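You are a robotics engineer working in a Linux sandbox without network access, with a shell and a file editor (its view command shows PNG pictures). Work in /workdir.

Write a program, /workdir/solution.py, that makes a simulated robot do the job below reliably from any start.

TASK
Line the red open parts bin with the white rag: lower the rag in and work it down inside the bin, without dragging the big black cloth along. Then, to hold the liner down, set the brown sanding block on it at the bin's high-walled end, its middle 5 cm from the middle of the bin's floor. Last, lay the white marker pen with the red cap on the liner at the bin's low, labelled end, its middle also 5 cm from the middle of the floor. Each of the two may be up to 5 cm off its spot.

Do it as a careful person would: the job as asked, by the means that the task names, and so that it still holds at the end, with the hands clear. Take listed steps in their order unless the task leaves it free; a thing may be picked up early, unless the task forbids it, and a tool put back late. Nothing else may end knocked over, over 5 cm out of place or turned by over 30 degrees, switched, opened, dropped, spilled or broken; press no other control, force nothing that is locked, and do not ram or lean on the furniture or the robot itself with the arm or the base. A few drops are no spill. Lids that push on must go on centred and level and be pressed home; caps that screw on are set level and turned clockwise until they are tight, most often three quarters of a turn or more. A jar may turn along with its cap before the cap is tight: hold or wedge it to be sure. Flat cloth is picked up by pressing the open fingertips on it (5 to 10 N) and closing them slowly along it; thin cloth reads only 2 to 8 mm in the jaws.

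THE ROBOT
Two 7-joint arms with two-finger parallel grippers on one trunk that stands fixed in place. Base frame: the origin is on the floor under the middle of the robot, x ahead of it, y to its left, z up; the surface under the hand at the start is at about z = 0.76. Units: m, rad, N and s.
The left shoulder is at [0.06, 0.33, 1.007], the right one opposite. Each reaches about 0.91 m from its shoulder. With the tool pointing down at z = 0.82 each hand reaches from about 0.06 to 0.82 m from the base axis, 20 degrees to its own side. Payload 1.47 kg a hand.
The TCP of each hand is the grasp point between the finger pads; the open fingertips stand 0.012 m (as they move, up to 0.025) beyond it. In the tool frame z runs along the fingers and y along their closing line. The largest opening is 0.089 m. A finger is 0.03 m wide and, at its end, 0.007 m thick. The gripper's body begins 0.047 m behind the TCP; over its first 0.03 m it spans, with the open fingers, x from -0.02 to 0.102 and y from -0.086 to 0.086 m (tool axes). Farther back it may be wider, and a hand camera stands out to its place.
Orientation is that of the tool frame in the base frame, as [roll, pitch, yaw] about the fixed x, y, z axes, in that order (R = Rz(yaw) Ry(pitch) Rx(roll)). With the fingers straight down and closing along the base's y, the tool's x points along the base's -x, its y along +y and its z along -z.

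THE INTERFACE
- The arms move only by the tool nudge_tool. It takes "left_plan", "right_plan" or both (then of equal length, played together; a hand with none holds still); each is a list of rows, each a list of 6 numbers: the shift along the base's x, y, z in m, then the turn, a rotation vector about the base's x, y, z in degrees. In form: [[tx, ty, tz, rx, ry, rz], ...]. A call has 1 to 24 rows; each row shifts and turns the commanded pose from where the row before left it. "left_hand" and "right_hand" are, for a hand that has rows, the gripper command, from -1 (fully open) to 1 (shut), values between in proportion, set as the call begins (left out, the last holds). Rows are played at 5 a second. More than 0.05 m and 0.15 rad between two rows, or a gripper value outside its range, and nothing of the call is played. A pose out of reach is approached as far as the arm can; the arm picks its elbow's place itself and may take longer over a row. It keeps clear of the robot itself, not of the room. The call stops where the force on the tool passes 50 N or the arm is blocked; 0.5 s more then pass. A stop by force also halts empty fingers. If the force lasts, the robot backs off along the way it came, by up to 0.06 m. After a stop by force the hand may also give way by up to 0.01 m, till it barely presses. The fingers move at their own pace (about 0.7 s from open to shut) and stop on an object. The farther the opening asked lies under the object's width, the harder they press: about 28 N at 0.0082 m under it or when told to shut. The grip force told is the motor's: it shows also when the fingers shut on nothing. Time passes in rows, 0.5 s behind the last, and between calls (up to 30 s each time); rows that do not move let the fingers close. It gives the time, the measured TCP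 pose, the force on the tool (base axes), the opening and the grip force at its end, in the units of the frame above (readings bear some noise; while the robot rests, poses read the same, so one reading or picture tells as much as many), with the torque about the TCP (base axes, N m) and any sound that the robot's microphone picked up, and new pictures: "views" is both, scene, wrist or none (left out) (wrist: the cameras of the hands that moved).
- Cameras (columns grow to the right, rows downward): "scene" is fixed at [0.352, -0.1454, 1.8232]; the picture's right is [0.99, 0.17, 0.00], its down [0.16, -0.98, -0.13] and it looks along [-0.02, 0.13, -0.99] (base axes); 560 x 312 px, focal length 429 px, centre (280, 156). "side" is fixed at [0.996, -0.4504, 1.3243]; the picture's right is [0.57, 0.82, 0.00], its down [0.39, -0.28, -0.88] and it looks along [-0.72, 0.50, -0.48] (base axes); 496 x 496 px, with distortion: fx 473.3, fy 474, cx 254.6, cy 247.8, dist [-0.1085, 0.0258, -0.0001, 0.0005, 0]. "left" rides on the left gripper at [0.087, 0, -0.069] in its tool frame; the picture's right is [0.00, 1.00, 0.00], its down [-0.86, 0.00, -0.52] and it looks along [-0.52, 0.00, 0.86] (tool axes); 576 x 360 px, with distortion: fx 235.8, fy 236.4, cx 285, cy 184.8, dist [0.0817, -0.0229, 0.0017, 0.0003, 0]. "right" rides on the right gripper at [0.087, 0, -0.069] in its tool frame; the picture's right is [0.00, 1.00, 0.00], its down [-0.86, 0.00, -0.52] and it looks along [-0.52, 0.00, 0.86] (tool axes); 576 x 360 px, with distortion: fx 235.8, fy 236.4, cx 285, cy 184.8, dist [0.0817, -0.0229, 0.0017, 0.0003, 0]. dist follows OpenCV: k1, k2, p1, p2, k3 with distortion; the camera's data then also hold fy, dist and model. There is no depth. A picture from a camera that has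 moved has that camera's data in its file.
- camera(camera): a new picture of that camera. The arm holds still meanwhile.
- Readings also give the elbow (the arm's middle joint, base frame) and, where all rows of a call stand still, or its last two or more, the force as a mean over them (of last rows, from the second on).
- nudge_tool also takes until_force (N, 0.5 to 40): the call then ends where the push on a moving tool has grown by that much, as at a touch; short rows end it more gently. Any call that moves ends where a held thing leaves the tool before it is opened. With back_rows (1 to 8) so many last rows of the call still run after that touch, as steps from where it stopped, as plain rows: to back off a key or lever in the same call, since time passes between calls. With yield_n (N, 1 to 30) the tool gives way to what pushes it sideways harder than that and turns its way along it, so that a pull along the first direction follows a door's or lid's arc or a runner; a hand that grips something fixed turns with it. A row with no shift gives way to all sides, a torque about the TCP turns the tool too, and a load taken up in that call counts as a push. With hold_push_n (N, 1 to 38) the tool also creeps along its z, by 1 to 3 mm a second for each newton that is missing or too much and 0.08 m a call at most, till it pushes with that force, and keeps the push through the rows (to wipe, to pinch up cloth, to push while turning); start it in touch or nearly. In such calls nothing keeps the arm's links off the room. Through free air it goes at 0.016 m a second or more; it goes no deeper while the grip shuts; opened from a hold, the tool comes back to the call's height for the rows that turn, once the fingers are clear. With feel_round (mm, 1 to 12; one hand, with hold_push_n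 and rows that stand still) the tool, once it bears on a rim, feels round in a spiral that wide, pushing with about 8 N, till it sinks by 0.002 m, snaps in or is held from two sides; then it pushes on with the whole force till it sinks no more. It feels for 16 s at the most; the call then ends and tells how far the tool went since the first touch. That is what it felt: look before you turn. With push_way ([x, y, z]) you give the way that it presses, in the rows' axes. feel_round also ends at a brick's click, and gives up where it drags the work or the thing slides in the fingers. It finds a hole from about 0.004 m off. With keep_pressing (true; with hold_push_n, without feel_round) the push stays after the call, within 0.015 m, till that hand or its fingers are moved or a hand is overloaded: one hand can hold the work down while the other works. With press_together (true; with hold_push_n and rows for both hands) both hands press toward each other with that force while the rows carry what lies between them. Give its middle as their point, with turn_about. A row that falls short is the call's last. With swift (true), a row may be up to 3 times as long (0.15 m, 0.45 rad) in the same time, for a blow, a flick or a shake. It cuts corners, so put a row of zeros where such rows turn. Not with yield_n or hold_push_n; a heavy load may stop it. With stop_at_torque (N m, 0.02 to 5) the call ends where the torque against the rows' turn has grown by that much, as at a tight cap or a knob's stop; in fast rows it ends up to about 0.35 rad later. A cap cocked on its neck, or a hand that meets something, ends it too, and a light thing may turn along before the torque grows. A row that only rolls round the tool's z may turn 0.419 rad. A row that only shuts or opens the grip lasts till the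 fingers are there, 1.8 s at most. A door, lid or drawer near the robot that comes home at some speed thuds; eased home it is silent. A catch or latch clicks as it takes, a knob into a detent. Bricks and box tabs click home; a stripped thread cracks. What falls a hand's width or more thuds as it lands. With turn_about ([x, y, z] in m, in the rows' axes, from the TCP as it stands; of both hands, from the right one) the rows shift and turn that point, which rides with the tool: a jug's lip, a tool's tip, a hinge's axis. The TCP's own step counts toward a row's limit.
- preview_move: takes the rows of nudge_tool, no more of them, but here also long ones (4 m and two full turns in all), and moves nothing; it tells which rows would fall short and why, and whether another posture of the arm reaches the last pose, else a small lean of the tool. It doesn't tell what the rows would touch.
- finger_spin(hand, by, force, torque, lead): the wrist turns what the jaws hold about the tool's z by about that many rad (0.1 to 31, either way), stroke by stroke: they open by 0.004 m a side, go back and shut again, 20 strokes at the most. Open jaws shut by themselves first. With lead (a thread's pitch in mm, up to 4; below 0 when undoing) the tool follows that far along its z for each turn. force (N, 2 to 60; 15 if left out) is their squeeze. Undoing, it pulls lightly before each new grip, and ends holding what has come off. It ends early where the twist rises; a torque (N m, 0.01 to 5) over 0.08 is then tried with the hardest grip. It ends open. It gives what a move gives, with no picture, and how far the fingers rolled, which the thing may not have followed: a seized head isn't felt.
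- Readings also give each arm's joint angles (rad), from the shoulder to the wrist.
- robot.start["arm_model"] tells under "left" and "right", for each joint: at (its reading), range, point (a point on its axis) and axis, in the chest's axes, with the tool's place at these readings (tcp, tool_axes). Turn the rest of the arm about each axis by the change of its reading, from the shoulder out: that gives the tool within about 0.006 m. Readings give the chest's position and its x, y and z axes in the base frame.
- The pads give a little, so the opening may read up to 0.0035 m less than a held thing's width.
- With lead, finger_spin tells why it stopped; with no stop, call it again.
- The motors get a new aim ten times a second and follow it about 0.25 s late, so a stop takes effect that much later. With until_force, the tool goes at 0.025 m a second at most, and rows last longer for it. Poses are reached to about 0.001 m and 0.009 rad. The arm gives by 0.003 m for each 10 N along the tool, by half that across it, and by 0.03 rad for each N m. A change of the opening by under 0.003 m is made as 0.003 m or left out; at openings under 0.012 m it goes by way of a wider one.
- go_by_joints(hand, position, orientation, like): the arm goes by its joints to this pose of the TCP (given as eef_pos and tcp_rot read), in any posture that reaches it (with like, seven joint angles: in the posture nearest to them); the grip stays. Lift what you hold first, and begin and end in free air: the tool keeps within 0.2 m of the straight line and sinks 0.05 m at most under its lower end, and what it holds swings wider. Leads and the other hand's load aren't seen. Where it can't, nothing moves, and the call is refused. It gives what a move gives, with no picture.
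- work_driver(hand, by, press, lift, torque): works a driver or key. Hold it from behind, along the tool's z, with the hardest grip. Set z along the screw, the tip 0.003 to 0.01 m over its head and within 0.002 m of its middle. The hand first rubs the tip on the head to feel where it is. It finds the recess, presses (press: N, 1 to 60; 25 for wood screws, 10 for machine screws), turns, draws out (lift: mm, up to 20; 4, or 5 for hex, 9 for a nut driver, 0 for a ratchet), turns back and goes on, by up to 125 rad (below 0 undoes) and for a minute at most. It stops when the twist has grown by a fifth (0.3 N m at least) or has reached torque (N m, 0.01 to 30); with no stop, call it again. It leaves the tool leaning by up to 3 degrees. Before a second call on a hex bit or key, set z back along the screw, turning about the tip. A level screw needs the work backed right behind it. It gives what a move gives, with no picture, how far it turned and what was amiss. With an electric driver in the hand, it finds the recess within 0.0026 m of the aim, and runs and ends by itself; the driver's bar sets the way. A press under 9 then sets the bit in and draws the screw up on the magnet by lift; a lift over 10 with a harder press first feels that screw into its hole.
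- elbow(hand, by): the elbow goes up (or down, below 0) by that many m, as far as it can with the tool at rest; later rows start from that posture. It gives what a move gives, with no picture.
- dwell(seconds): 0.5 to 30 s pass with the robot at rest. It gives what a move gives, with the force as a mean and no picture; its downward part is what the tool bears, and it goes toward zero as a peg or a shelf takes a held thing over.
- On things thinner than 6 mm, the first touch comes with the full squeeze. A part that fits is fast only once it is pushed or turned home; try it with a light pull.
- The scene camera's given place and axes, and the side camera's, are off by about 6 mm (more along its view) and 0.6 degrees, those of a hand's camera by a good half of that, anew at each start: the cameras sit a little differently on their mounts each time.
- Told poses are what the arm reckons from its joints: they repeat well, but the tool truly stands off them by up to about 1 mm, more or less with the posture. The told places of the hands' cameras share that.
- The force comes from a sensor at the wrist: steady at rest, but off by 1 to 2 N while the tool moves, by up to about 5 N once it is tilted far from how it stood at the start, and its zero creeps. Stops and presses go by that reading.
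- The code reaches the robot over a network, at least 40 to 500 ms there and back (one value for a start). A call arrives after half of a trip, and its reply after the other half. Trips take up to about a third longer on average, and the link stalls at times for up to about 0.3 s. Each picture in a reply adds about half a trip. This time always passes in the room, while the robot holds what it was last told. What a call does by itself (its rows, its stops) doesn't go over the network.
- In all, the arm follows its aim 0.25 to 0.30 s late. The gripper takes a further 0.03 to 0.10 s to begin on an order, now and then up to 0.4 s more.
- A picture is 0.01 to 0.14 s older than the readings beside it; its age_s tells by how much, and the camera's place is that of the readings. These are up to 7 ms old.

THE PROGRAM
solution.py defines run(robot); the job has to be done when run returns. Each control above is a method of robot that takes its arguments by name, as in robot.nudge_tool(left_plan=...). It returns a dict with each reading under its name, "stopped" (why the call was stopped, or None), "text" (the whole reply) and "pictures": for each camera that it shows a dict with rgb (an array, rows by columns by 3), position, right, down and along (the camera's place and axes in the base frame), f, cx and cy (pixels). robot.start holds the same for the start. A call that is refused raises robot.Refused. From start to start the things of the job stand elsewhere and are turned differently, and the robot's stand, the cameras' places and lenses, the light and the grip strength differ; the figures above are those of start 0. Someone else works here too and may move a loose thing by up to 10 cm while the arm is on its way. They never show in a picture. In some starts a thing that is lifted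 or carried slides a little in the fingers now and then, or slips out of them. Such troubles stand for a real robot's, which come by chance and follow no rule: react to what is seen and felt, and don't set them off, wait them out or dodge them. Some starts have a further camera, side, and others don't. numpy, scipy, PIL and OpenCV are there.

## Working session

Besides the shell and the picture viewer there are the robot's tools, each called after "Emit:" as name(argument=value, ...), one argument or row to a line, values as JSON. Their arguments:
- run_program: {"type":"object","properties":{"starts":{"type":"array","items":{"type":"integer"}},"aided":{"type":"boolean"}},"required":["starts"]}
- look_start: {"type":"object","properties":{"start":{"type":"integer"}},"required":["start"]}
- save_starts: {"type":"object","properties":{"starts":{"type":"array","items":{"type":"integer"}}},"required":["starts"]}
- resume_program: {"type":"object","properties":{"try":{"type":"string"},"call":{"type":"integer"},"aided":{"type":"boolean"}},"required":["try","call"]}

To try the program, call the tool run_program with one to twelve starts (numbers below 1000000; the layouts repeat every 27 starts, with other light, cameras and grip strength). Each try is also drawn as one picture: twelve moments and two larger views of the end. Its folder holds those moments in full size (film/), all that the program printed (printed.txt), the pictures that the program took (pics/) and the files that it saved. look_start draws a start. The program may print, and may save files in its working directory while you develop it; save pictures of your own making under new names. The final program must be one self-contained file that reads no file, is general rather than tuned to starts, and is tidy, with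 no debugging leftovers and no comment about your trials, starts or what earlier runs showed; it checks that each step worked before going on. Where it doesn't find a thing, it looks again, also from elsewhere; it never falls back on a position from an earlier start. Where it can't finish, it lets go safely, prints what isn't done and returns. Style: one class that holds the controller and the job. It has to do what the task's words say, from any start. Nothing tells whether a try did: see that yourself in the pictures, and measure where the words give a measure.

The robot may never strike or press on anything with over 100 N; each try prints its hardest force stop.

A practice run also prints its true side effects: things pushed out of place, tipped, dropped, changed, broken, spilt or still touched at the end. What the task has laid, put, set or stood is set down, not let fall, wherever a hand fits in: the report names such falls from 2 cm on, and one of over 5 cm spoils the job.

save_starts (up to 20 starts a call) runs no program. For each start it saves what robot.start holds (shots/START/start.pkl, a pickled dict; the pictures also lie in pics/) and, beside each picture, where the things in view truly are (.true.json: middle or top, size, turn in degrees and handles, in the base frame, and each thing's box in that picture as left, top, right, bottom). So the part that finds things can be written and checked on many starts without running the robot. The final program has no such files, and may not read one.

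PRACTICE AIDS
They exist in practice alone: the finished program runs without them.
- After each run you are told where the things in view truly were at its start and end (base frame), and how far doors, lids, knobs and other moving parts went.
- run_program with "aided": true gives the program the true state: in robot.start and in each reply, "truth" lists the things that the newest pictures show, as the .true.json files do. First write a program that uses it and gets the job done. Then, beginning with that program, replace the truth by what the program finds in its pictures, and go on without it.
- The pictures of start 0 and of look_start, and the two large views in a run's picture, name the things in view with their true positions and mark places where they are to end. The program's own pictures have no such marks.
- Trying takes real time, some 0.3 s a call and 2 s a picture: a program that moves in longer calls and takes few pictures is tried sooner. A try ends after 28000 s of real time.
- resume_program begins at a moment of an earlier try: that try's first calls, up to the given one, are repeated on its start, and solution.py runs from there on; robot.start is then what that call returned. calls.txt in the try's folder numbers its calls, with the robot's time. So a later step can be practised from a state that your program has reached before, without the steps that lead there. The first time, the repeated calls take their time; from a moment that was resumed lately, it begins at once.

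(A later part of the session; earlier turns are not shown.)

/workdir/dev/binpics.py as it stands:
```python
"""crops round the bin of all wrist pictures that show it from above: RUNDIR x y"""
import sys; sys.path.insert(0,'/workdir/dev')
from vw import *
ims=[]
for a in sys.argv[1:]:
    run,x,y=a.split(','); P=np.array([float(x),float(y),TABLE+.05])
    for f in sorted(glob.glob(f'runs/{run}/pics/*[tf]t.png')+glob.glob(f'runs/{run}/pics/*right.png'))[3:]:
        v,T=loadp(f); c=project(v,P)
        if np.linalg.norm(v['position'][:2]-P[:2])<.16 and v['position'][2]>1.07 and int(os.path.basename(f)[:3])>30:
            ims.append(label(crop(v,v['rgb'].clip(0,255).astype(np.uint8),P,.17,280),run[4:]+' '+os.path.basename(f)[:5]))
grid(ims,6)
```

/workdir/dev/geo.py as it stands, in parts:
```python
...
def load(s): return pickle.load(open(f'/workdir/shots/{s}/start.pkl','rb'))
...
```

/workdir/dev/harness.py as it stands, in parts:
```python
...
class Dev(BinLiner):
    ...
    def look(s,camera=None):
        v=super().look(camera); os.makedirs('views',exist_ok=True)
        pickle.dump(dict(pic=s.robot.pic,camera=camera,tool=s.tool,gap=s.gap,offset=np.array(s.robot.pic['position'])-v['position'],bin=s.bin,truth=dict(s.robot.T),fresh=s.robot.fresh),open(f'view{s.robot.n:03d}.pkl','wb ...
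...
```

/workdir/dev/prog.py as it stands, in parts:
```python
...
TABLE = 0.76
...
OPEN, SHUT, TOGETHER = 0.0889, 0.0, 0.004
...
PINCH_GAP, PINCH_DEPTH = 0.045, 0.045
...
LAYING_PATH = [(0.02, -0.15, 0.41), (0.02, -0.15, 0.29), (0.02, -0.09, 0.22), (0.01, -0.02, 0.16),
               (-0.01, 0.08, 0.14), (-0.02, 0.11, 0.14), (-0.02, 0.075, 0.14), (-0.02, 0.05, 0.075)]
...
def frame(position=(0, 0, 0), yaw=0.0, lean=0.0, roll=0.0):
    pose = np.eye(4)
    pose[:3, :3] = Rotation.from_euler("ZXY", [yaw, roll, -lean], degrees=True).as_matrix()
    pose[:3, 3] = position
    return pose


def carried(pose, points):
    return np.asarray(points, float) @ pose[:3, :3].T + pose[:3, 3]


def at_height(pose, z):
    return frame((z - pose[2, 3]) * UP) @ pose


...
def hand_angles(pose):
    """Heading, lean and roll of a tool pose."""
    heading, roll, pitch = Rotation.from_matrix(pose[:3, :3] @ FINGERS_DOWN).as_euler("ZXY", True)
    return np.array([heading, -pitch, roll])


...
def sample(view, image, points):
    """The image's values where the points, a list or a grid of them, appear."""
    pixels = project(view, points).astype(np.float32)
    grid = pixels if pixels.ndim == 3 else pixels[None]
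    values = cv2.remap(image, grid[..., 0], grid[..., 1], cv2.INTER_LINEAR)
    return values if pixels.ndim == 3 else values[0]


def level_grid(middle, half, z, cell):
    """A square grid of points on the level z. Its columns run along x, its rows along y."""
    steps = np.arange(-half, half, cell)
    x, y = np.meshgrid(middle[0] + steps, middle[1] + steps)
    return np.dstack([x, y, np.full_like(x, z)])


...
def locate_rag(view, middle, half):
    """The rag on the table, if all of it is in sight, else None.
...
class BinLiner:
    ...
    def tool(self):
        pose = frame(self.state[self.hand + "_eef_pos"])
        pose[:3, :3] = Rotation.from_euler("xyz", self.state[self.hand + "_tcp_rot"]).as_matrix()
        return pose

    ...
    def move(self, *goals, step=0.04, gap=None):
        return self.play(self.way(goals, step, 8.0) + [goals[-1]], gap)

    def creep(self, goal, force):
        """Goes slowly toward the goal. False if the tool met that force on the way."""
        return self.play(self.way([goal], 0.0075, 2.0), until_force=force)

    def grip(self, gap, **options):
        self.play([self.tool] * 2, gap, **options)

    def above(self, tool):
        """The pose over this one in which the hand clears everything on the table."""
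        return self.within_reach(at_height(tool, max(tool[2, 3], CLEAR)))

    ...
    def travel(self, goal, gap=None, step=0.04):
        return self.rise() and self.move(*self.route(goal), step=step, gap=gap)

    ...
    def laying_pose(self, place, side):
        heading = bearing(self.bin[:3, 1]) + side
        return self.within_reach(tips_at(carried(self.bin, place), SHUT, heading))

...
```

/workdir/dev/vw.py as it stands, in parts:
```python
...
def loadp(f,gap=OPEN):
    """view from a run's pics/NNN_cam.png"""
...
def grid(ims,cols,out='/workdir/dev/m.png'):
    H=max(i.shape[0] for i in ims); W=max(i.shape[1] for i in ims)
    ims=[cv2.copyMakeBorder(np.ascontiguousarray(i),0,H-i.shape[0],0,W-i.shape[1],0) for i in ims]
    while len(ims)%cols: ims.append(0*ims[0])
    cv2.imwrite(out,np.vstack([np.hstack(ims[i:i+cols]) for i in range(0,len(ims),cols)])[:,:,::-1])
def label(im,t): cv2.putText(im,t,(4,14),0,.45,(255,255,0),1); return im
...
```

View /workdir/dev/m.png

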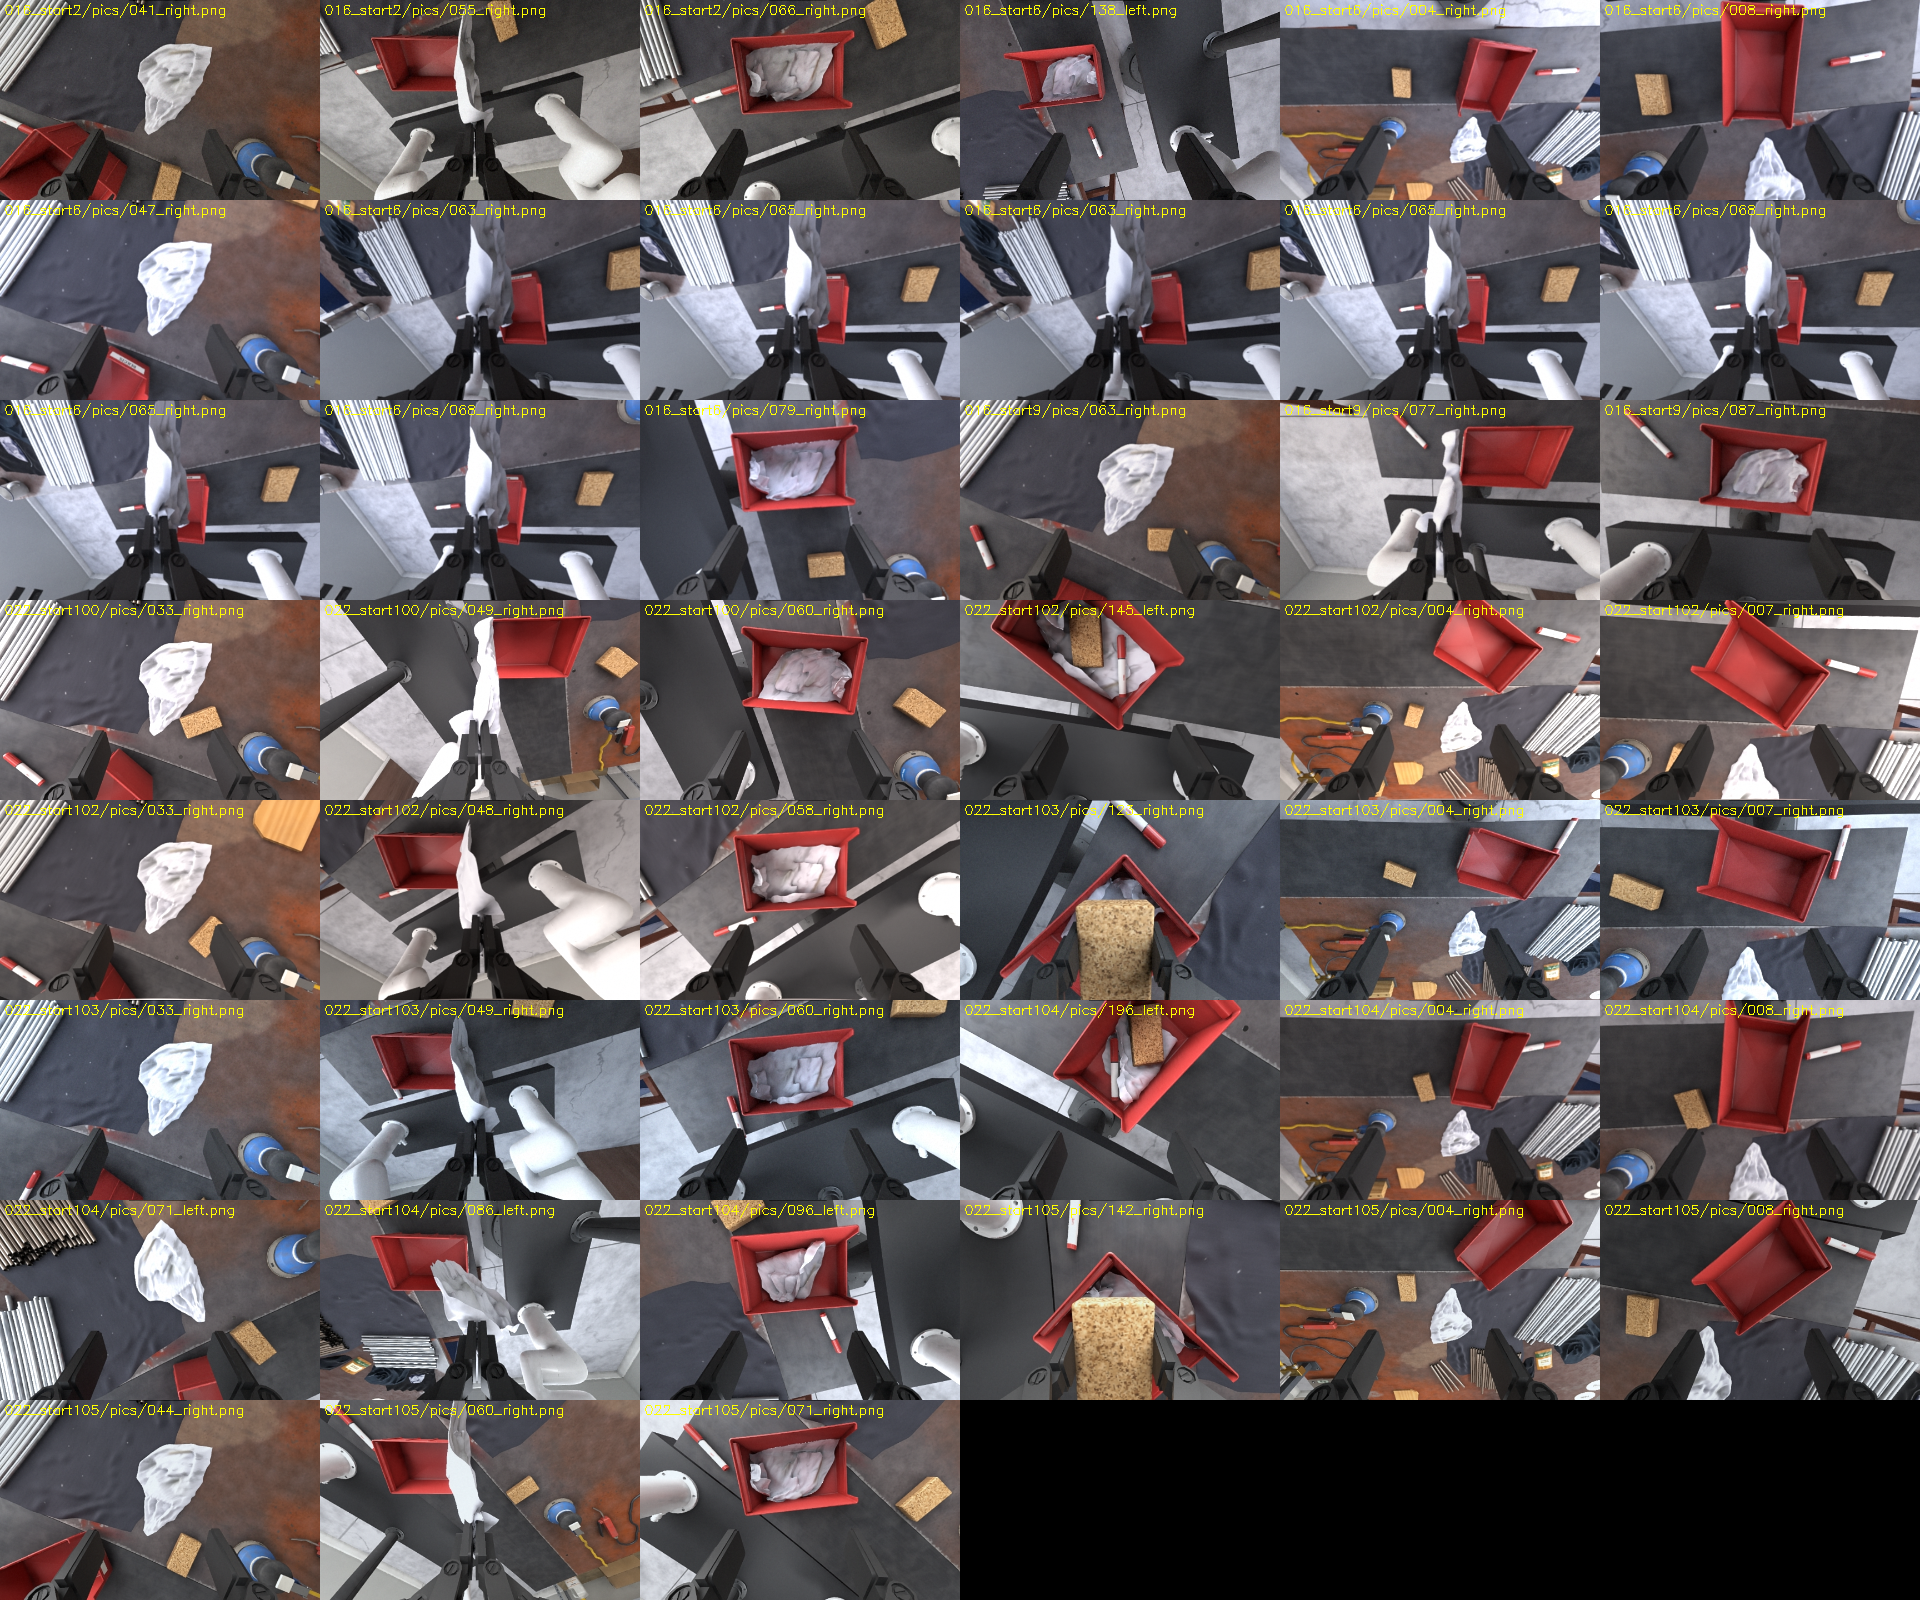

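```bash
cd /workdir; python3 - <<'E'
import sys; sys.path.insert(0,'/workdir/dev')
from vw import *
ims=[]
for f in ['022_start104/pics/060_left','022_start104/pics/071_left','022_start100/pics/033_right','022_start102/pics/033_right','022_start105/pics/034_right','022_start105/pics/044_right','016_start9/pics/063_right','016_start6/pics/047_right']:
    v,T=loadp('runs/'+f+'.png')
    g=locate_rag(v,np.array([.72,-.03,TABLE]),.36)
    if not g: print(f,None); continue
    p=g['points']; c=p[cv2.convexHull(p[:,:2].astype(np.float32),returnPoints=False)[:,0]]
    n=[(np.sum(np.linalg.norm(p-k,axis=1)<0.08),np.round(k[:2],3).tolist()) for k in c]
    print(f,np.round(g['tip'],3),np.round(g['centre'],3),sorted(n)[:6])
    G=level_grid(g['centre'],.22,TABLE+.004,.001); im=sample(v,v['rgb'],G).clip(0,255).astype(np.uint8)
    q=((g['tip']-G[0,0])[:2]/.001).astype(int); cv2.circle(im,tuple(q),6,(255,0,0),2); ims.append(label(im[::-1].copy(),f))
grid(ims,4)
E
```

```text
022_start104/pics/060_left [ 0.621 -0.027  0.764] [ 0.804 -0.035  0.764] [(np.int64(460), [0.621, -0.027]), (np.int64(463), [0.621, -0.033]), (np.int64(504), [0.627, -0.018]), (np.int64(522), [0.627, -0.039]), (np.int64(527), [0.63, -0.015]), (np.int64(579), [0.945, -0.114])]
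022_start104/pics/071_left [ 0.612 -0.102  0.764] [ 0.792 -0.069  0.764] [(np.int64(456), [0.612, -0.102]), (np.int64(464), [0.612, -0.096]), (np.int64(479), [0.615, -0.105]), (np.int64(526), [0.618, -0.084]), (np.int64(531), [0.621, -0.108]), (np.int64(555), [0.621, -0.081])]
022_start100/pics/033_right [ 0.57  -0.126  0.764] [ 0.747 -0.132  0.764] [(np.int64(482), [0.57, -0.126]), (np.int64(486), [0.57, -0.138]), (np.int64(503), [0.573, -0.12]), (np.int64(526), [0.576, -0.117]), (np.int64(544), [0.576, -0.144]), (np.int64(589), [0.888, -0.204])]
022_start102/pics/033_right [ 0.576 -0.078  0.764] [ 0.756 -0.08   0.764] [(np.int64(462), [0.576, -0.078]), (np.int64(463), [0.576, -0.084]), (np.int64(486), [0.579, -0.072]), (np.int64(529), [0.585, -0.063]), (np.int64(564), [0.9, -0.153]), (np.int64(600), [0.9, -0.147])]
022_start105/pics/034_right [ 0.522 -0.024  0.764] [ 0.702 -0.032  0.764] [(np.int64(479), [0.522, -0.024]), (np.int64(482), [0.522, -0.033]), (np.int64(501), [0.525, -0.018]), (np.int64(512), [0.525, -0.036]), (np.int64(542), [0.528, -0.039]), (np.int64(549), [0.531, -0.012])]
022_start105/pics/044_right [ 0.516 -0.078  0.764] [ 0.697 -0.081  0.764] [(np.int64(466), [0.516, -0.078]), (np.int64(467), [0.516, -0.087]), (np.int64(513), [0.522, -0.069]), (np.int64(537), [0.525, -0.066]), (np.int64(581), [0.84, -0.153]), (np.int64(615), [0.531, -0.099])]
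016_start9/pics/063_right [ 0.621 -0.03   0.764] [ 0.802 -0.033  0.764] [(np.int64(456), [0.621, -0.03]), (np.int64(457), [0.621, -0.036]), (np.int64(485), [0.624, -0.039]), (np.int64(505), [0.627, -0.021]), (np.int64(529), [0.63, -0.018]), (np.int64(552), [0.633, -0.015])]
016_start6/pics/047_right [ 0.621 -0.084  0.764] [ 0.802 -0.084  0.764] [(np.int64(469), [0.621, -0.09]), (np.int64(469), [0.621, -0.084]), (np.int64(498), [0.624, -0.093]), (np.int64(514), [0.627, -0.072]), (np.int64(538), [0.63, -0.069]), (np.int64(566), [0.948, -0.156])]
```

View /workdir/dev/m.png

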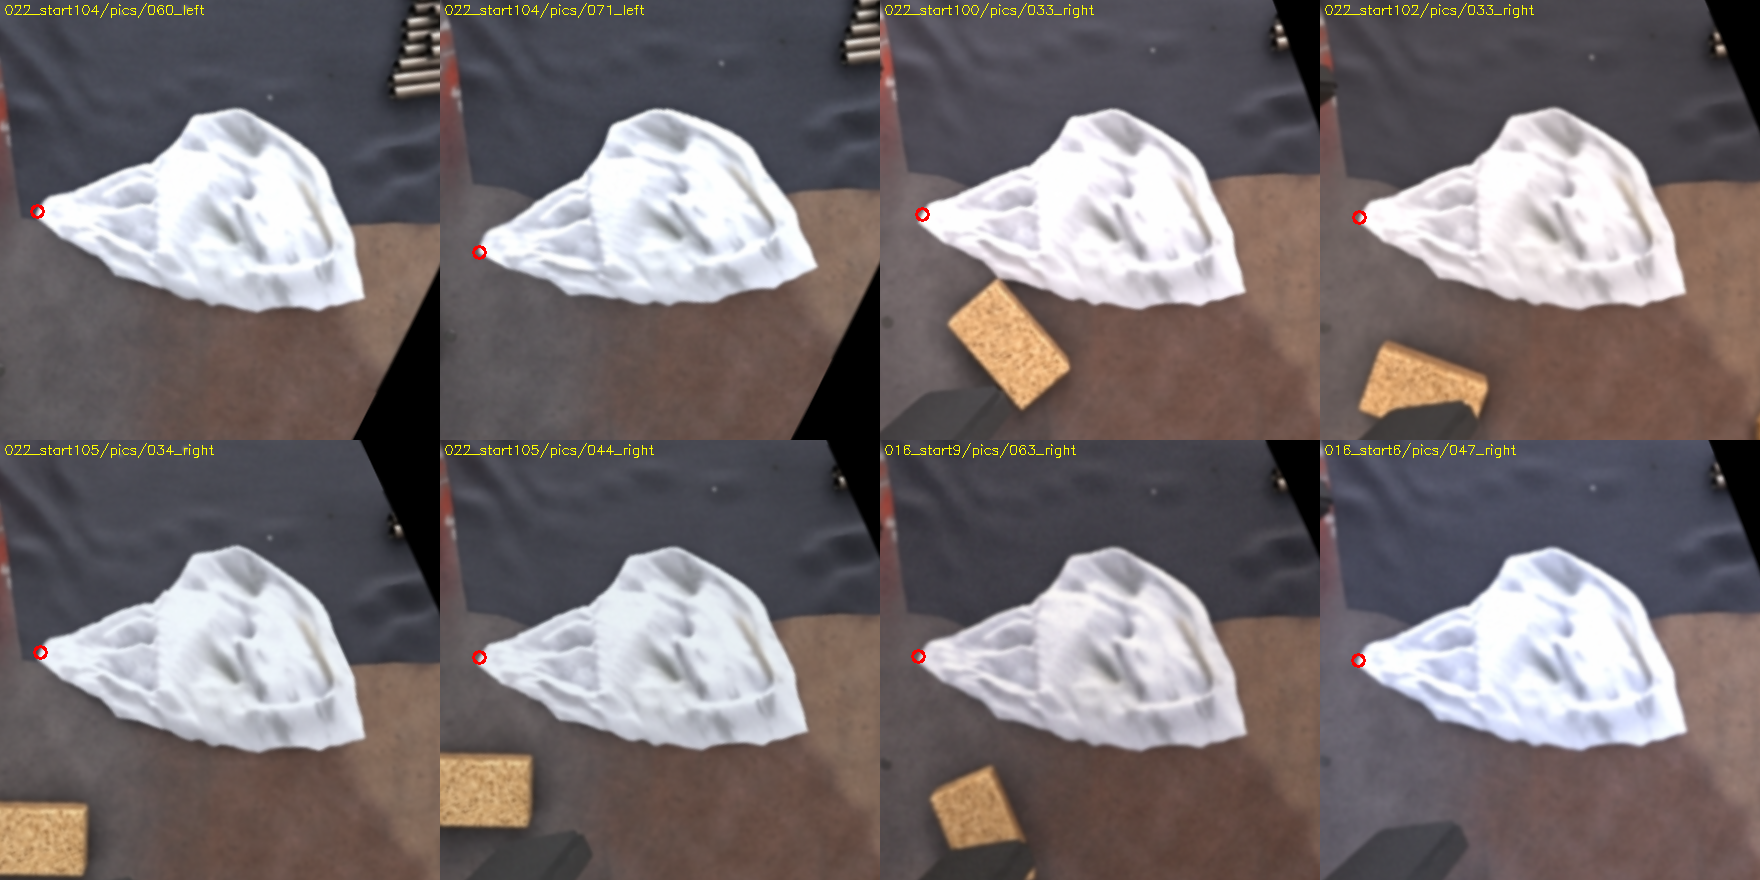

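```bash
cd /workdir; ls runs/022_start104/film; python3 - <<'E'
import sys; sys.path.insert(0,'/workdir/dev')
from vw import *
fs=['runs/022_start104/pics/086_left.png','runs/022_start103/pics/049_right.png']+sorted(glob.glob('runs/022_start104/film/*'))[3:7]
grid([label(cv2.resize(cv2.imread(f)[:,:,::-1],(864,520)),f) for f in fs],2)
E
```

```text
00_0s.png
01_21s.png
02_42s.png
03_63s.png
04_81s.png
05_100s.png
06_133s.png
07_163s.png
08_198s.png
09_236s.png
10_285s.png
11_337s.png
```

View /workdir/dev/m.png

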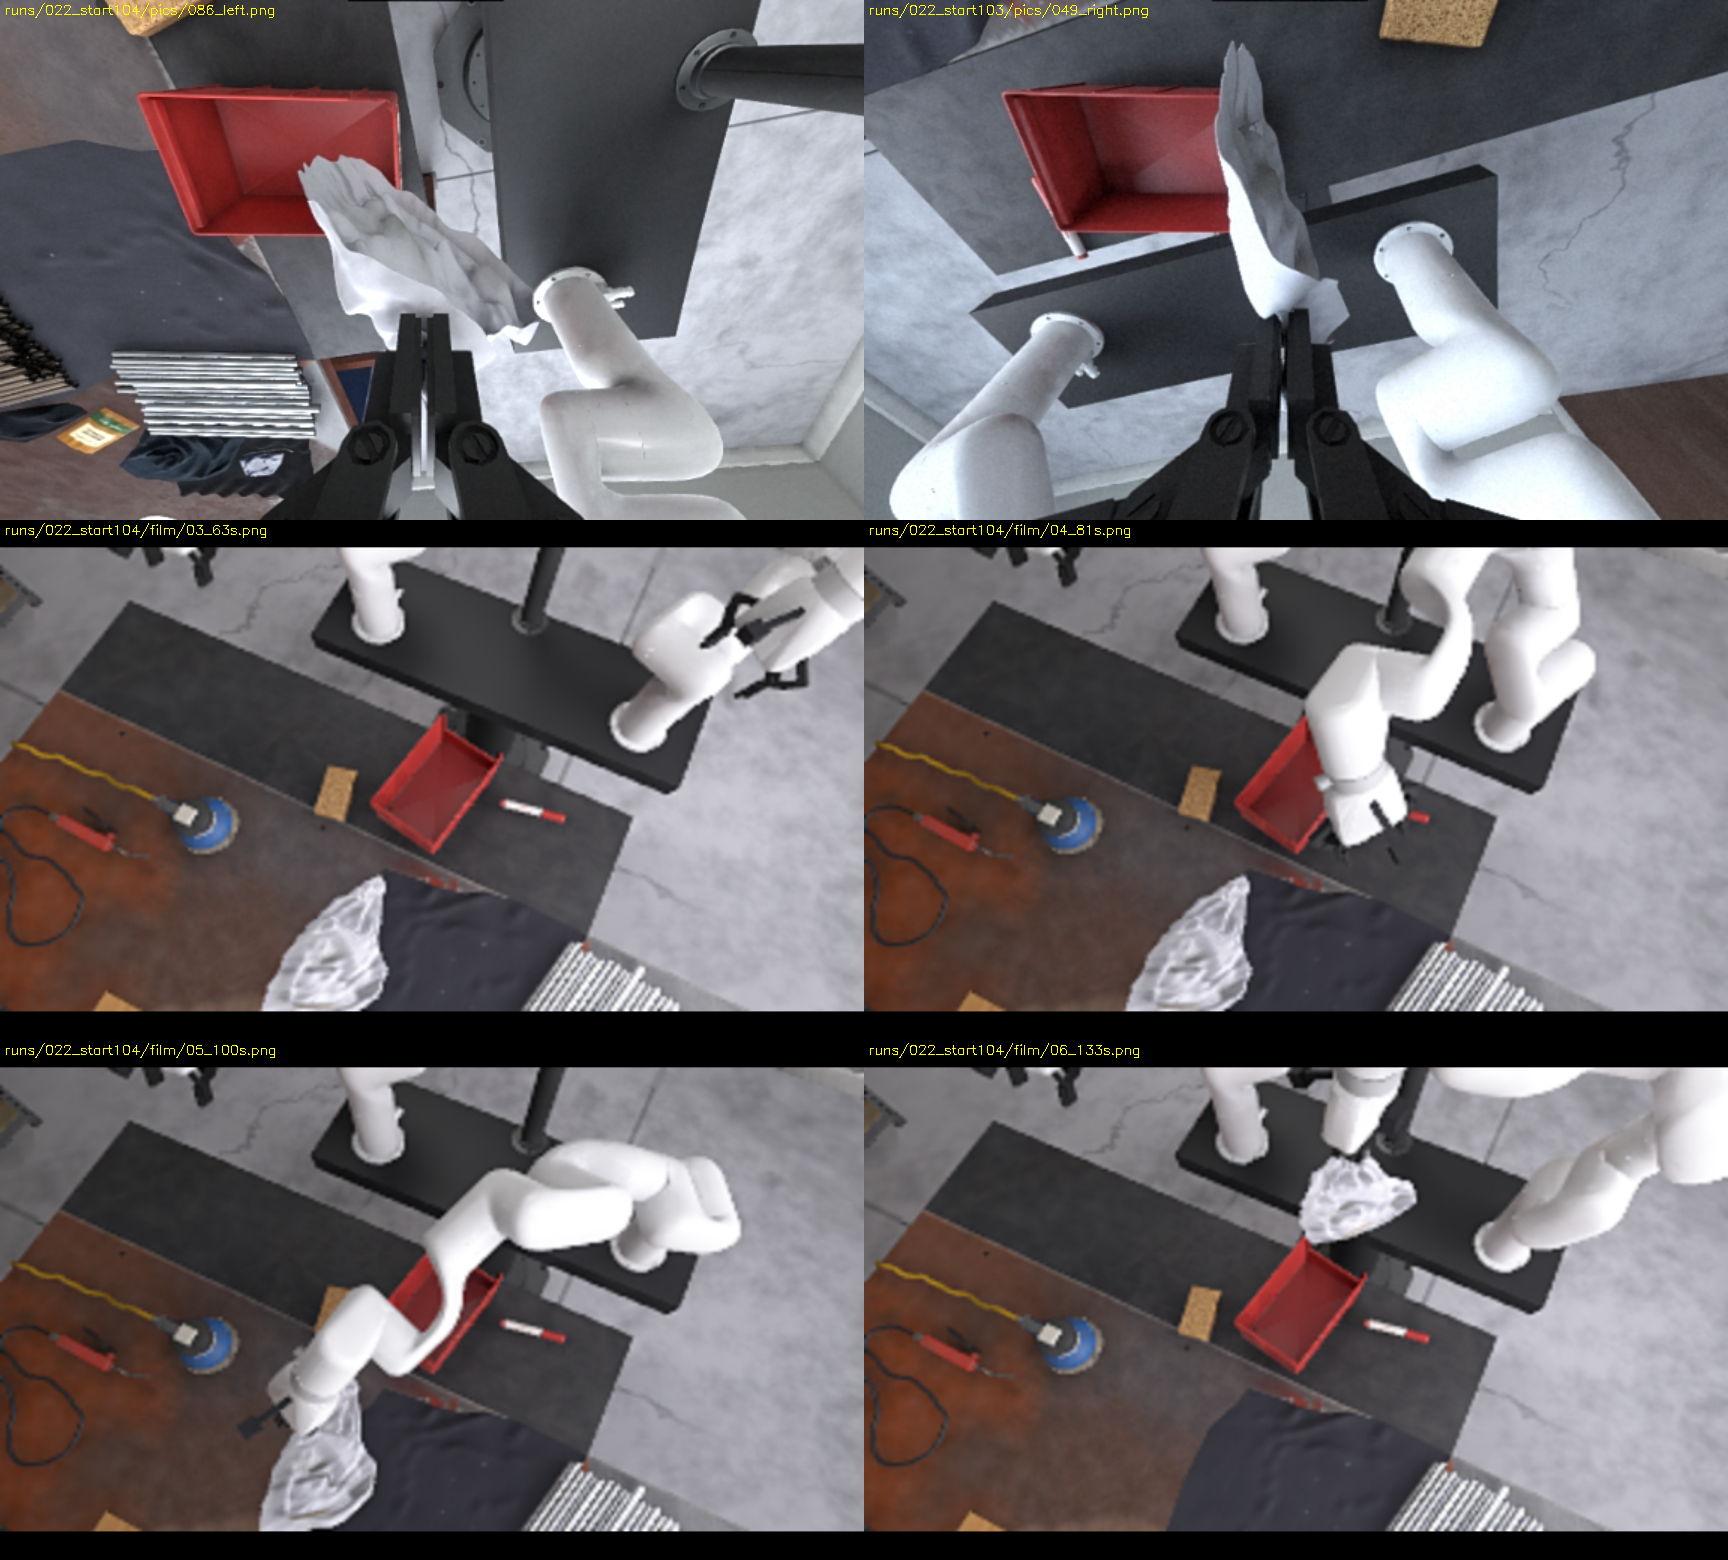

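```bash
cd /workdir; cat > solution.py <<'E'
import sys; sys.path.insert(0,'/workdir/dev')
from harness import *
def show(d):
    d.look(); d.look('side'); d.look('scene')
    t=d.robot.T['white rag']; T=d.tool
    print(round(d.robot.t,1),'gap',d.gap,np.round(T[:3,3],3),np.round(hand_angles(T)),np.round(carried(np.linalg.inv(T),[t['centre']]+t['own_corners']),3).tolist())
def run(robot):
    d=Dev(robot); d.hand='left'
    d.poses['red bin']=frame((.41,-.006,TABLE),-101)
    show(d)
    d.travel(d.laying_pose(LAYING_PATH[0],-90), step=0.03)
    show(d)
    d.state=d.robot.dwell(seconds=2); show(d)
E
```

```text
(no output)
```

Emit:
resume_program(
  try="022_start104",
  call=66,
  aided=true,
)

```text
start 104: the program ran to its end; ended at 139 s after 11 calls; force stops 0; side effects: white rag is still touched; picture: runs/023_start104/film.png
truly, at the start (base frame, m): white rag middle [0.778, -0.035, 0.771], its own corners [[0.621, -0.034, 0.762], [0.7, -0.093, 0.761], [0.952, -0.116, 0.761], [0.835, 0.069, 0.761]], 90% lying open; red parts bin middle [0.41, -0.006, 0.822], turned -101.0 degrees; sanding block middle [0.503, -0.198, 0.775], turned 12.0 degrees; reject bin top [0.41, -0.006, 0.764], turned -101.0 degrees; marker pen middle [0.359, 0.191, 0.769], turned 100.0 degrees
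truly, at the end (base frame, m): white rag middle [0.268, 0.021, 1.067], its own corners [[0.234, 0.017, 1.165], [0.292, -0.046, 1.133], [0.304, -0.019, 0.884], [0.192, 0.101, 1.029]], 19% lying open; red parts bin middle [0.41, -0.006, 0.822], turned -101.0 degrees; sanding block middle [0.503, -0.198, 0.775], turned 12.0 degrees; reject bin top [0.41, -0.006, 0.764], turned -101.0 degrees; marker pen middle [0.359, 0.191, 0.769], turned 100.0 degrees
truly, parts that move: sander lever turns from -11 (shut) to 1 (open) degrees: -11 at the start, -11 to -11 on the way, -11 at the end; sander pad turns from 0 (shut) to 360 (open) degrees: -0 at the start, -0 to -0 on the way, -0 at the end
0 gap 0.0016 [ 0.646 -0.087  1.19 ] [-74.  26.  23.] [[-0.042, 0.023, 0.121], [-0.007, 0.026, 0.031], [0.042, -0.009, 0.077], [-0.033, 0.071, 0.304], [-0.148, 0.074, 0.118]]
134.2 gap 0.0016 [0.258 0.002 1.194] [-101.   -0.    0.] [[-0.022, -0.006, 0.127], [-0.01, 0.027, 0.028], [0.04, -0.042, 0.063], [0.003, -0.056, 0.309], [-0.079, 0.086, 0.166]]
138.2 gap 0.0016 [0.258 0.002 1.194] [-101.   -0.    0.] [[-0.021, -0.005, 0.128], [-0.01, 0.027, 0.029], [0.041, -0.042, 0.061], [0.012, -0.048, 0.31], [-0.083, 0.085, 0.165]]
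```

```bash
cd /workdir; cat > solution.py <<'E'
import sys; sys.path.insert(0,'/workdir/dev')
from harness import *
def show(d):
    d.look(); d.look('side')
    t=d.robot.T['white rag']; T=d.tool
    print(round(d.robot.t,1),'gap',d.gap,d.state['left_gripper_force'],np.round(T[:3,3],3),np.round(hand_angles(T)),np.round(carried(np.linalg.inv(T),[t['centre']]+t['own_corners']),3).tolist())
def run(robot):
    d=Dev(robot); d.hand='left'; self=d
    d.poses['red bin']=frame((.41,-.006,TABLE),-101)
    show(d)
    self.grip(PINCH_GAP, hold_push_n=5.0); show(d)
    self.grip(SHUT, hold_push_n=5.0); show(d)
    self.move(at_height(self.tool, self.tool[2, 3] + 0.015), step=0.005); show(d)
    self.creep(at_height(self.tool, self.tool[2, 3] + 0.06), 2.5); show(d)
    self.move(self.above(self.tool),step=.02); show(d)
E
grep -h -A6 "hold_=5" runs/016*/log.txt | cut -c1-120 | head -70
```

```text
#28 t=60.3/173 r n=2 hold_=5.00 [0.621, -0.075, 0.785] F [-0.1, -0.1, 2.9] gap 0.0452 J7 1.8 
#29 t=62.4/217 r n=2 hold_=5.00 right=1.00 [0.622, -0.075, 0.787] F [0.4, 0.8, 4.3] gap 0.0032 J7 1.8 
#30 t=64.1/244 r n=5 [0.62, -0.074, 0.798] F [0.1, -0.3, -0.4] gap 0.0024 J7 1.8 
#31 t=67.2/301 r n=9 until=2.50 [0.621, -0.075, 0.859] F [-0.1, 0.0, -0.3] gap 0.0024 J7 1.8 
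#32 t=71.7/360 r n=19 [0.614, -0.079, 1.193] F [0.1, 0.0, -0.3] gap 0.0024 J7 1.9 
#33 t=75.2/395 r n=14 [0.386, -0.088, 1.194] F [-0.2, -0.4, -0.5] gap 0.0024 J7 1.0 
  #34 see red bin [0.413 0.061 0.76 ] err [-0.6 -4.5  0.5] 0.7 tilt 0 [1.   0.91 0.02]
#35 t=81.1/455 r n=24 [0.419, 0.07, 0.938] F [0.0, -0.6, -0.4] gap 0.0024 J7 1.1 
--
#23 t=52.8/155 r n=2 hold_=5.00 [0.618, -0.028, 0.785] F [-0.2, 0.3, 4.1] gap 0.0452 J7 -1.0 
#24 t=55.2/195 r n=2 hold_=5.00 right=1.00 [0.618, -0.027, 0.788] F [0.9, 1.0, 5.5] gap 0.0035 J7 -1.0 
#25 t=56.9/218 r n=5 [0.617, -0.027, 0.799] F [0.2, 0.0, -0.5] gap 0.0032 J7 -1.0 
#26 t=59.9/267 r n=8 until=2.50 [0.617, -0.028, 0.859] F [0.1, 0.2, -0.8] gap 0.0032 J7 -1.0 
#27 t=64.3/323 r n=19 [0.608, -0.033, 1.193] F [0.5, 0.9, -0.4] gap 0.0027 J7 -1.0 
#28 t=67.9/359 r n=15 [0.314, 0.261, 1.192] F [0.5, 0.4, -0.3] gap 0.0027 J7 0.9 
  #29 see red bin [0.386 0.136 0.76 ] err [1.7 2.4 0.5] -0.6 tilt 0 [1.   1.   0.05]
#30 t=73.6/414 r n=24 [0.384, 0.127, 0.938] F [-0.3, 0.6, -0.4] gap 0.0025 J7 0.7 
--
#23 t=70.7/184 r n=2 hold_=5.00 [0.667, -0.086, 0.786] F [-1.0, -0.5, 3.5] gap 0.0456 J7 1.8 
#24 t=76.9/243 r n=2 hold_=5.00 right=1.00 [0.668, -0.086, 0.788] F [0.5, 0.0, 4.5] gap 0.0059 J7 1.8 
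#25 t=78.9/265 r n=5 [0.666, -0.086, 0.799] F [-0.4, 0.0, 0.1] gap 0.0057 J7 1.8 
#26 t=82.3/313 r n=8 until=2.50 [0.666, -0.086, 0.86] F [-0.3, -0.3, -0.1] gap 0.0057 J7 1.8 
#27 t=87.1/360 r n=19 [0.658, -0.09, 1.192] F [-0.3, -0.2, 0.4] gap 0.0057 J7 1.9 
#28 t=89.6/383 r n=24 [0.635, -0.078, 1.191] F [-0.5, -0.1, -0.2] gap 0.0057 J7 1.3 
#29 t=91.6/403 r n=5 [0.622, -0.072, 1.192] F [-0.3, -0.1, 0.2] gap 0.0057 J7 0.8 
  #30 see red bin None
--
#24 t=53.1/172 r n=2 hold_=5.00 [0.669, -0.029, 0.786] F [-0.5, -0.2, 4.2] gap 0.0452 J7 -0.9 
#25 t=58.9/248 r n=2 hold_=5.00 right=1.00 [0.669, -0.029, 0.788] F [-0.3, -0.2, 5.0] gap 0.0069 J7 -0.9 
#26 t=60.5/273 r n=5 [0.668, -0.03, 0.8] F [-0.3, 0.2, 0.0] gap 0.0063 J7 -0.9 
#27 t=63.5/311 r n=8 until=2.50 [0.668, -0.03, 0.86] F [-0.4, 0.0, 0.2] gap 0.0063 J7 -0.9 
#28 t=67.9/356 r n=19 [0.659, -0.035, 1.192] F [0.0, 0.1, 0.4] gap 0.0063 J7 -1.0 
#29 t=71.9/391 r n=17 [0.352, 0.149, 1.193] F [-0.2, 0.3, 0.0] gap 0.0059 J7 1.1 
  #30 see red bin [0.373 0.002 0.76 ] err [1.7 2.4 0.5] -0.3 tilt 0 [1.   0.99 0.01]
#31 t=77.7/446 r n=24 [0.369, -0.006, 0.939] F [-0.8, 0.1, -0.4] gap 0.0059 J7 0.8 
```

Emit:
resume_program(
  try="022_start104",
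  call=60,
  aided=true,
)

```text
start 104: the program ran to its end; ended at 130 s after 17 calls; force stops 0; side effects: white rag is still touched; picture: runs/024_start104/film.png
truly, at the start (base frame, m): white rag middle [0.778, -0.035, 0.771], its own corners [[0.621, -0.034, 0.762], [0.7, -0.093, 0.761], [0.952, -0.116, 0.761], [0.835, 0.069, 0.761]], 90% lying open; red parts bin middle [0.41, -0.006, 0.822], turned -101.0 degrees; sanding block middle [0.503, -0.198, 0.775], turned 12.0 degrees; reject bin top [0.41, -0.006, 0.764], turned -101.0 degrees; marker pen middle [0.359, 0.191, 0.769], turned 100.0 degrees
truly, at the end (base frame, m): white rag middle [0.715, -0.075, 0.841], its own corners [[0.634, -0.096, 0.913], [0.698, -0.145, 0.904], [0.871, -0.104, 0.762], [0.698, 0.019, 0.784]], 64% lying open; red parts bin middle [0.41, -0.006, 0.822], turned -101.0 degrees; sanding block middle [0.503, -0.198, 0.775], turned 12.0 degrees; reject bin top [0.41, -0.006, 0.764], turned -101.0 degrees; marker pen middle [0.359, 0.191, 0.769], turned 100.0 degrees; sander lever middle [0.68, -0.421, 0.867], turned to -11.0 degrees (shut -11.0, open 1.0); air sander middle [0.68, -0.434, 0.818], turned -90.0 degrees; sander pad middle [0.68, -0.41, 0.768], turned to -0.0 degrees (shut 0.0, open 360.0); used P240 sanding disc middle [0.68, -0.41, 0.76], turned -90.0 degrees; black work cloth middle [0.904, 0.167, 0.761], its own corners [[0.551, 0.39, 0.761], [0.605, -0.036, 0.761], [1.233, 0.04, 0.761], [1.225, 0.398, 0.761]], 100% lying open
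truly, parts that move: sander lever turns from -11 (shut) to 1 (open) degrees: -11 at the start, -11 to -11 on the way, -11 at the end; sander pad turns from 0 (shut) to 360 (open) degrees: -0 at the start, -0 to -0 on the way, -0 at the end
0 gap 0.0452 0.3 [ 0.655 -0.094  0.789] [-79.   6.   6.] [[-0.002, -0.11, 0.031], [0.0, 0.047, 0.023], [0.058, -0.033, 0.038], [0.073, -0.284, 0.067], [-0.108, -0.164, 0.034]]
116.6 gap 0.0452 0.3 [ 0.656 -0.095  0.789] [-79.   6.   6.] [[-0.003, -0.11, 0.03], [-0.0, 0.046, 0.023], [0.057, -0.033, 0.038], [0.072, -0.283, 0.066], [-0.108, -0.164, 0.034]]
119.8 gap 0.0016 28.2 [ 0.656 -0.095  0.788] [-80.   6.   6.] [[-0.007, -0.102, 0.027], [-0.003, 0.026, 0.021], [0.056, -0.031, 0.017], [0.06, -0.276, 0.064], [-0.115, -0.149, 0.031]]
122.4 gap 0.0016 28.0 [ 0.655 -0.094  0.798] [-80.   6.   6.] [[-0.008, -0.102, 0.035], [-0.007, 0.025, 0.032], [0.055, -0.031, 0.026], [0.06, -0.276, 0.071], [-0.116, -0.149, 0.04]]
126.5 gap 0.0016 28.0 [ 0.655 -0.094  0.859] [-80.   6.   6.] [[-0.015, -0.089, 0.075], [-0.007, 0.025, 0.031], [0.053, -0.032, 0.045], [0.051, -0.255, 0.131], [-0.119, -0.127, 0.099]]
129.3 gap 0.0016 28.0 [ 0.653 -0.093  0.95 ] [-79.  10.  10.] [[-0.027, -0.044, 0.115], [-0.007, 0.025, 0.032], [0.049, -0.026, 0.061], [0.011, -0.176, 0.227], [-0.131, -0.036, 0.153]]
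```

```bash
cd /workdir
python3 - <<'E'
import json,glob
rows=[]
for s in range(27):
    T={}
    for f in glob.glob(f'/workdir/shots/{s}/pics/*.true.json'):
        d=json.load(open(f)); d=d if isinstance(d,list) else d.get('things',d)
        for t in d: T[t['name']]=t
    g=lambda n:(T[n]['centre'][:2],T[n].get('yaw')) if n in T else None
    print(s,g('white rag')[0],g('red parts bin'),g('sanding block'),g('marker pen'))
E
```

```text
0 [0.678, -0.035] ([0.329, -0.041], -100.0) ([0.519, -0.211], 15.0) ([0.278, 0.226], 146.0)
1 [0.728, -0.085] ([0.409, -0.095], -159.0) ([0.447, -0.414], 24.0) ([0.3, 0.176], 150.0)
2 [0.728, -0.035] ([0.414, 0.066], -18.0) ([0.456, -0.193], 7.0) ([0.446, 0.3], -93.0)
3 [0.728, -0.035] ([0.394, -0.058], -79.0) ([0.432, -0.225], -157.0) ([0.29, 0.161], 67.0)
4 [0.678, -0.085] ([0.261, -0.077], -177.0) ([0.372, -0.309], -22.0) ([0.339, 0.182], 105.0)
5 [0.728, -0.035] ([0.382, -0.05], -106.0) ([0.629, -0.283], -23.0) ([0.4, 0.119], 13.0)
6 [0.778, -0.035] ([0.421, -0.033], 81.0) ([0.448, -0.329], 174.0) ([0.412, 0.231], -87.0)
7 [0.678, 0.015] ([0.348, 0.018], -111.0) ([0.58, -0.19], -34.0) ([0.329, 0.208], 9.0)
8 [0.678, -0.035] ([0.277, -0.014], 3.0) ([0.327, -0.377], 40.0) ([0.254, 0.206], 175.0)
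9 [0.778, 0.015] ([0.371, 0.0], 179.0) ([0.684, -0.203], -67.0) ([0.442, 0.289], 46.0)
10 [0.778, -0.085] ([0.452, -0.1], 169.0) ([0.49, -0.408], -147.0) ([0.421, 0.145], -147.0)
11 [0.728, -0.035] ([0.397, 0.092], 2.0) ([0.549, -0.236], 20.0) ([0.463, 0.301], -85.0)
12 [0.728, -0.035] ([0.326, -0.002], -87.0) ([0.44, -0.198], 69.0) ([0.29, 0.186], -28.0)
13 [0.728, 0.015] ([0.311, 0.038], 23.0) ([0.416, -0.194], 51.0) ([0.37, 0.311], 117.0)
14 [0.778, 0.015] ([0.452, 0.032], -71.0) ([0.477, -0.159], 84.0) ([0.379, 0.34], -113.0)
15 [0.678, -0.085] ([0.352, -0.118], -175.0) ([0.38, -0.364], 56.0) ([0.214, 0.101], 46.0)
16 [0.678, -0.085] ([0.291, -0.059], 62.0) ([0.498, -0.244], 112.0) ([0.238, 0.191], 80.0)
17 [0.728, -0.035] ([0.404, -0.046], -138.0) ([0.437, -0.279], -71.0) ([0.333, 0.122], 2.0)
18 [0.728, -0.035] ([0.327, -0.006], 79.0) ([0.346, -0.328], 48.0) ([0.257, 0.219], 100.0)
19 [0.728, -0.085] ([0.363, -0.071], -111.0) ([0.658, -0.256], 130.0) ([0.356, 0.193], 68.0)
20 [0.728, 0.015] ([0.384, 0.134], -161.0) ([0.547, -0.207], 146.0) ([0.427, 0.371], -148.0)
21 [0.728, -0.035] ([0.348, -0.014], -31.0) ([0.636, -0.25], 160.0) ([0.327, 0.233], 77.0)
22 [0.728, -0.085] ([0.34, -0.042], -17.0) ([0.393, -0.384], 67.0) ([0.288, 0.169], -9.0)
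23 [0.778, -0.035] ([0.41, -0.006], -100.0) ([0.503, -0.198], 13.0) ([0.359, 0.191], 100.0)
24 [0.678, -0.035] ([0.341, 0.095], 48.0) ([0.515, -0.211], 179.0) ([0.233, 0.316], 81.0)
25 [0.778, -0.085] ([0.47, -0.056], 6.0) ([0.664, -0.251], 89.0) ([0.314, 0.224], 65.0)
26 [0.728, 0.015] ([0.304, 0.107], 0.0) ([0.37, -0.123], -29.0) ([0.378, 0.348], -135.0)
```

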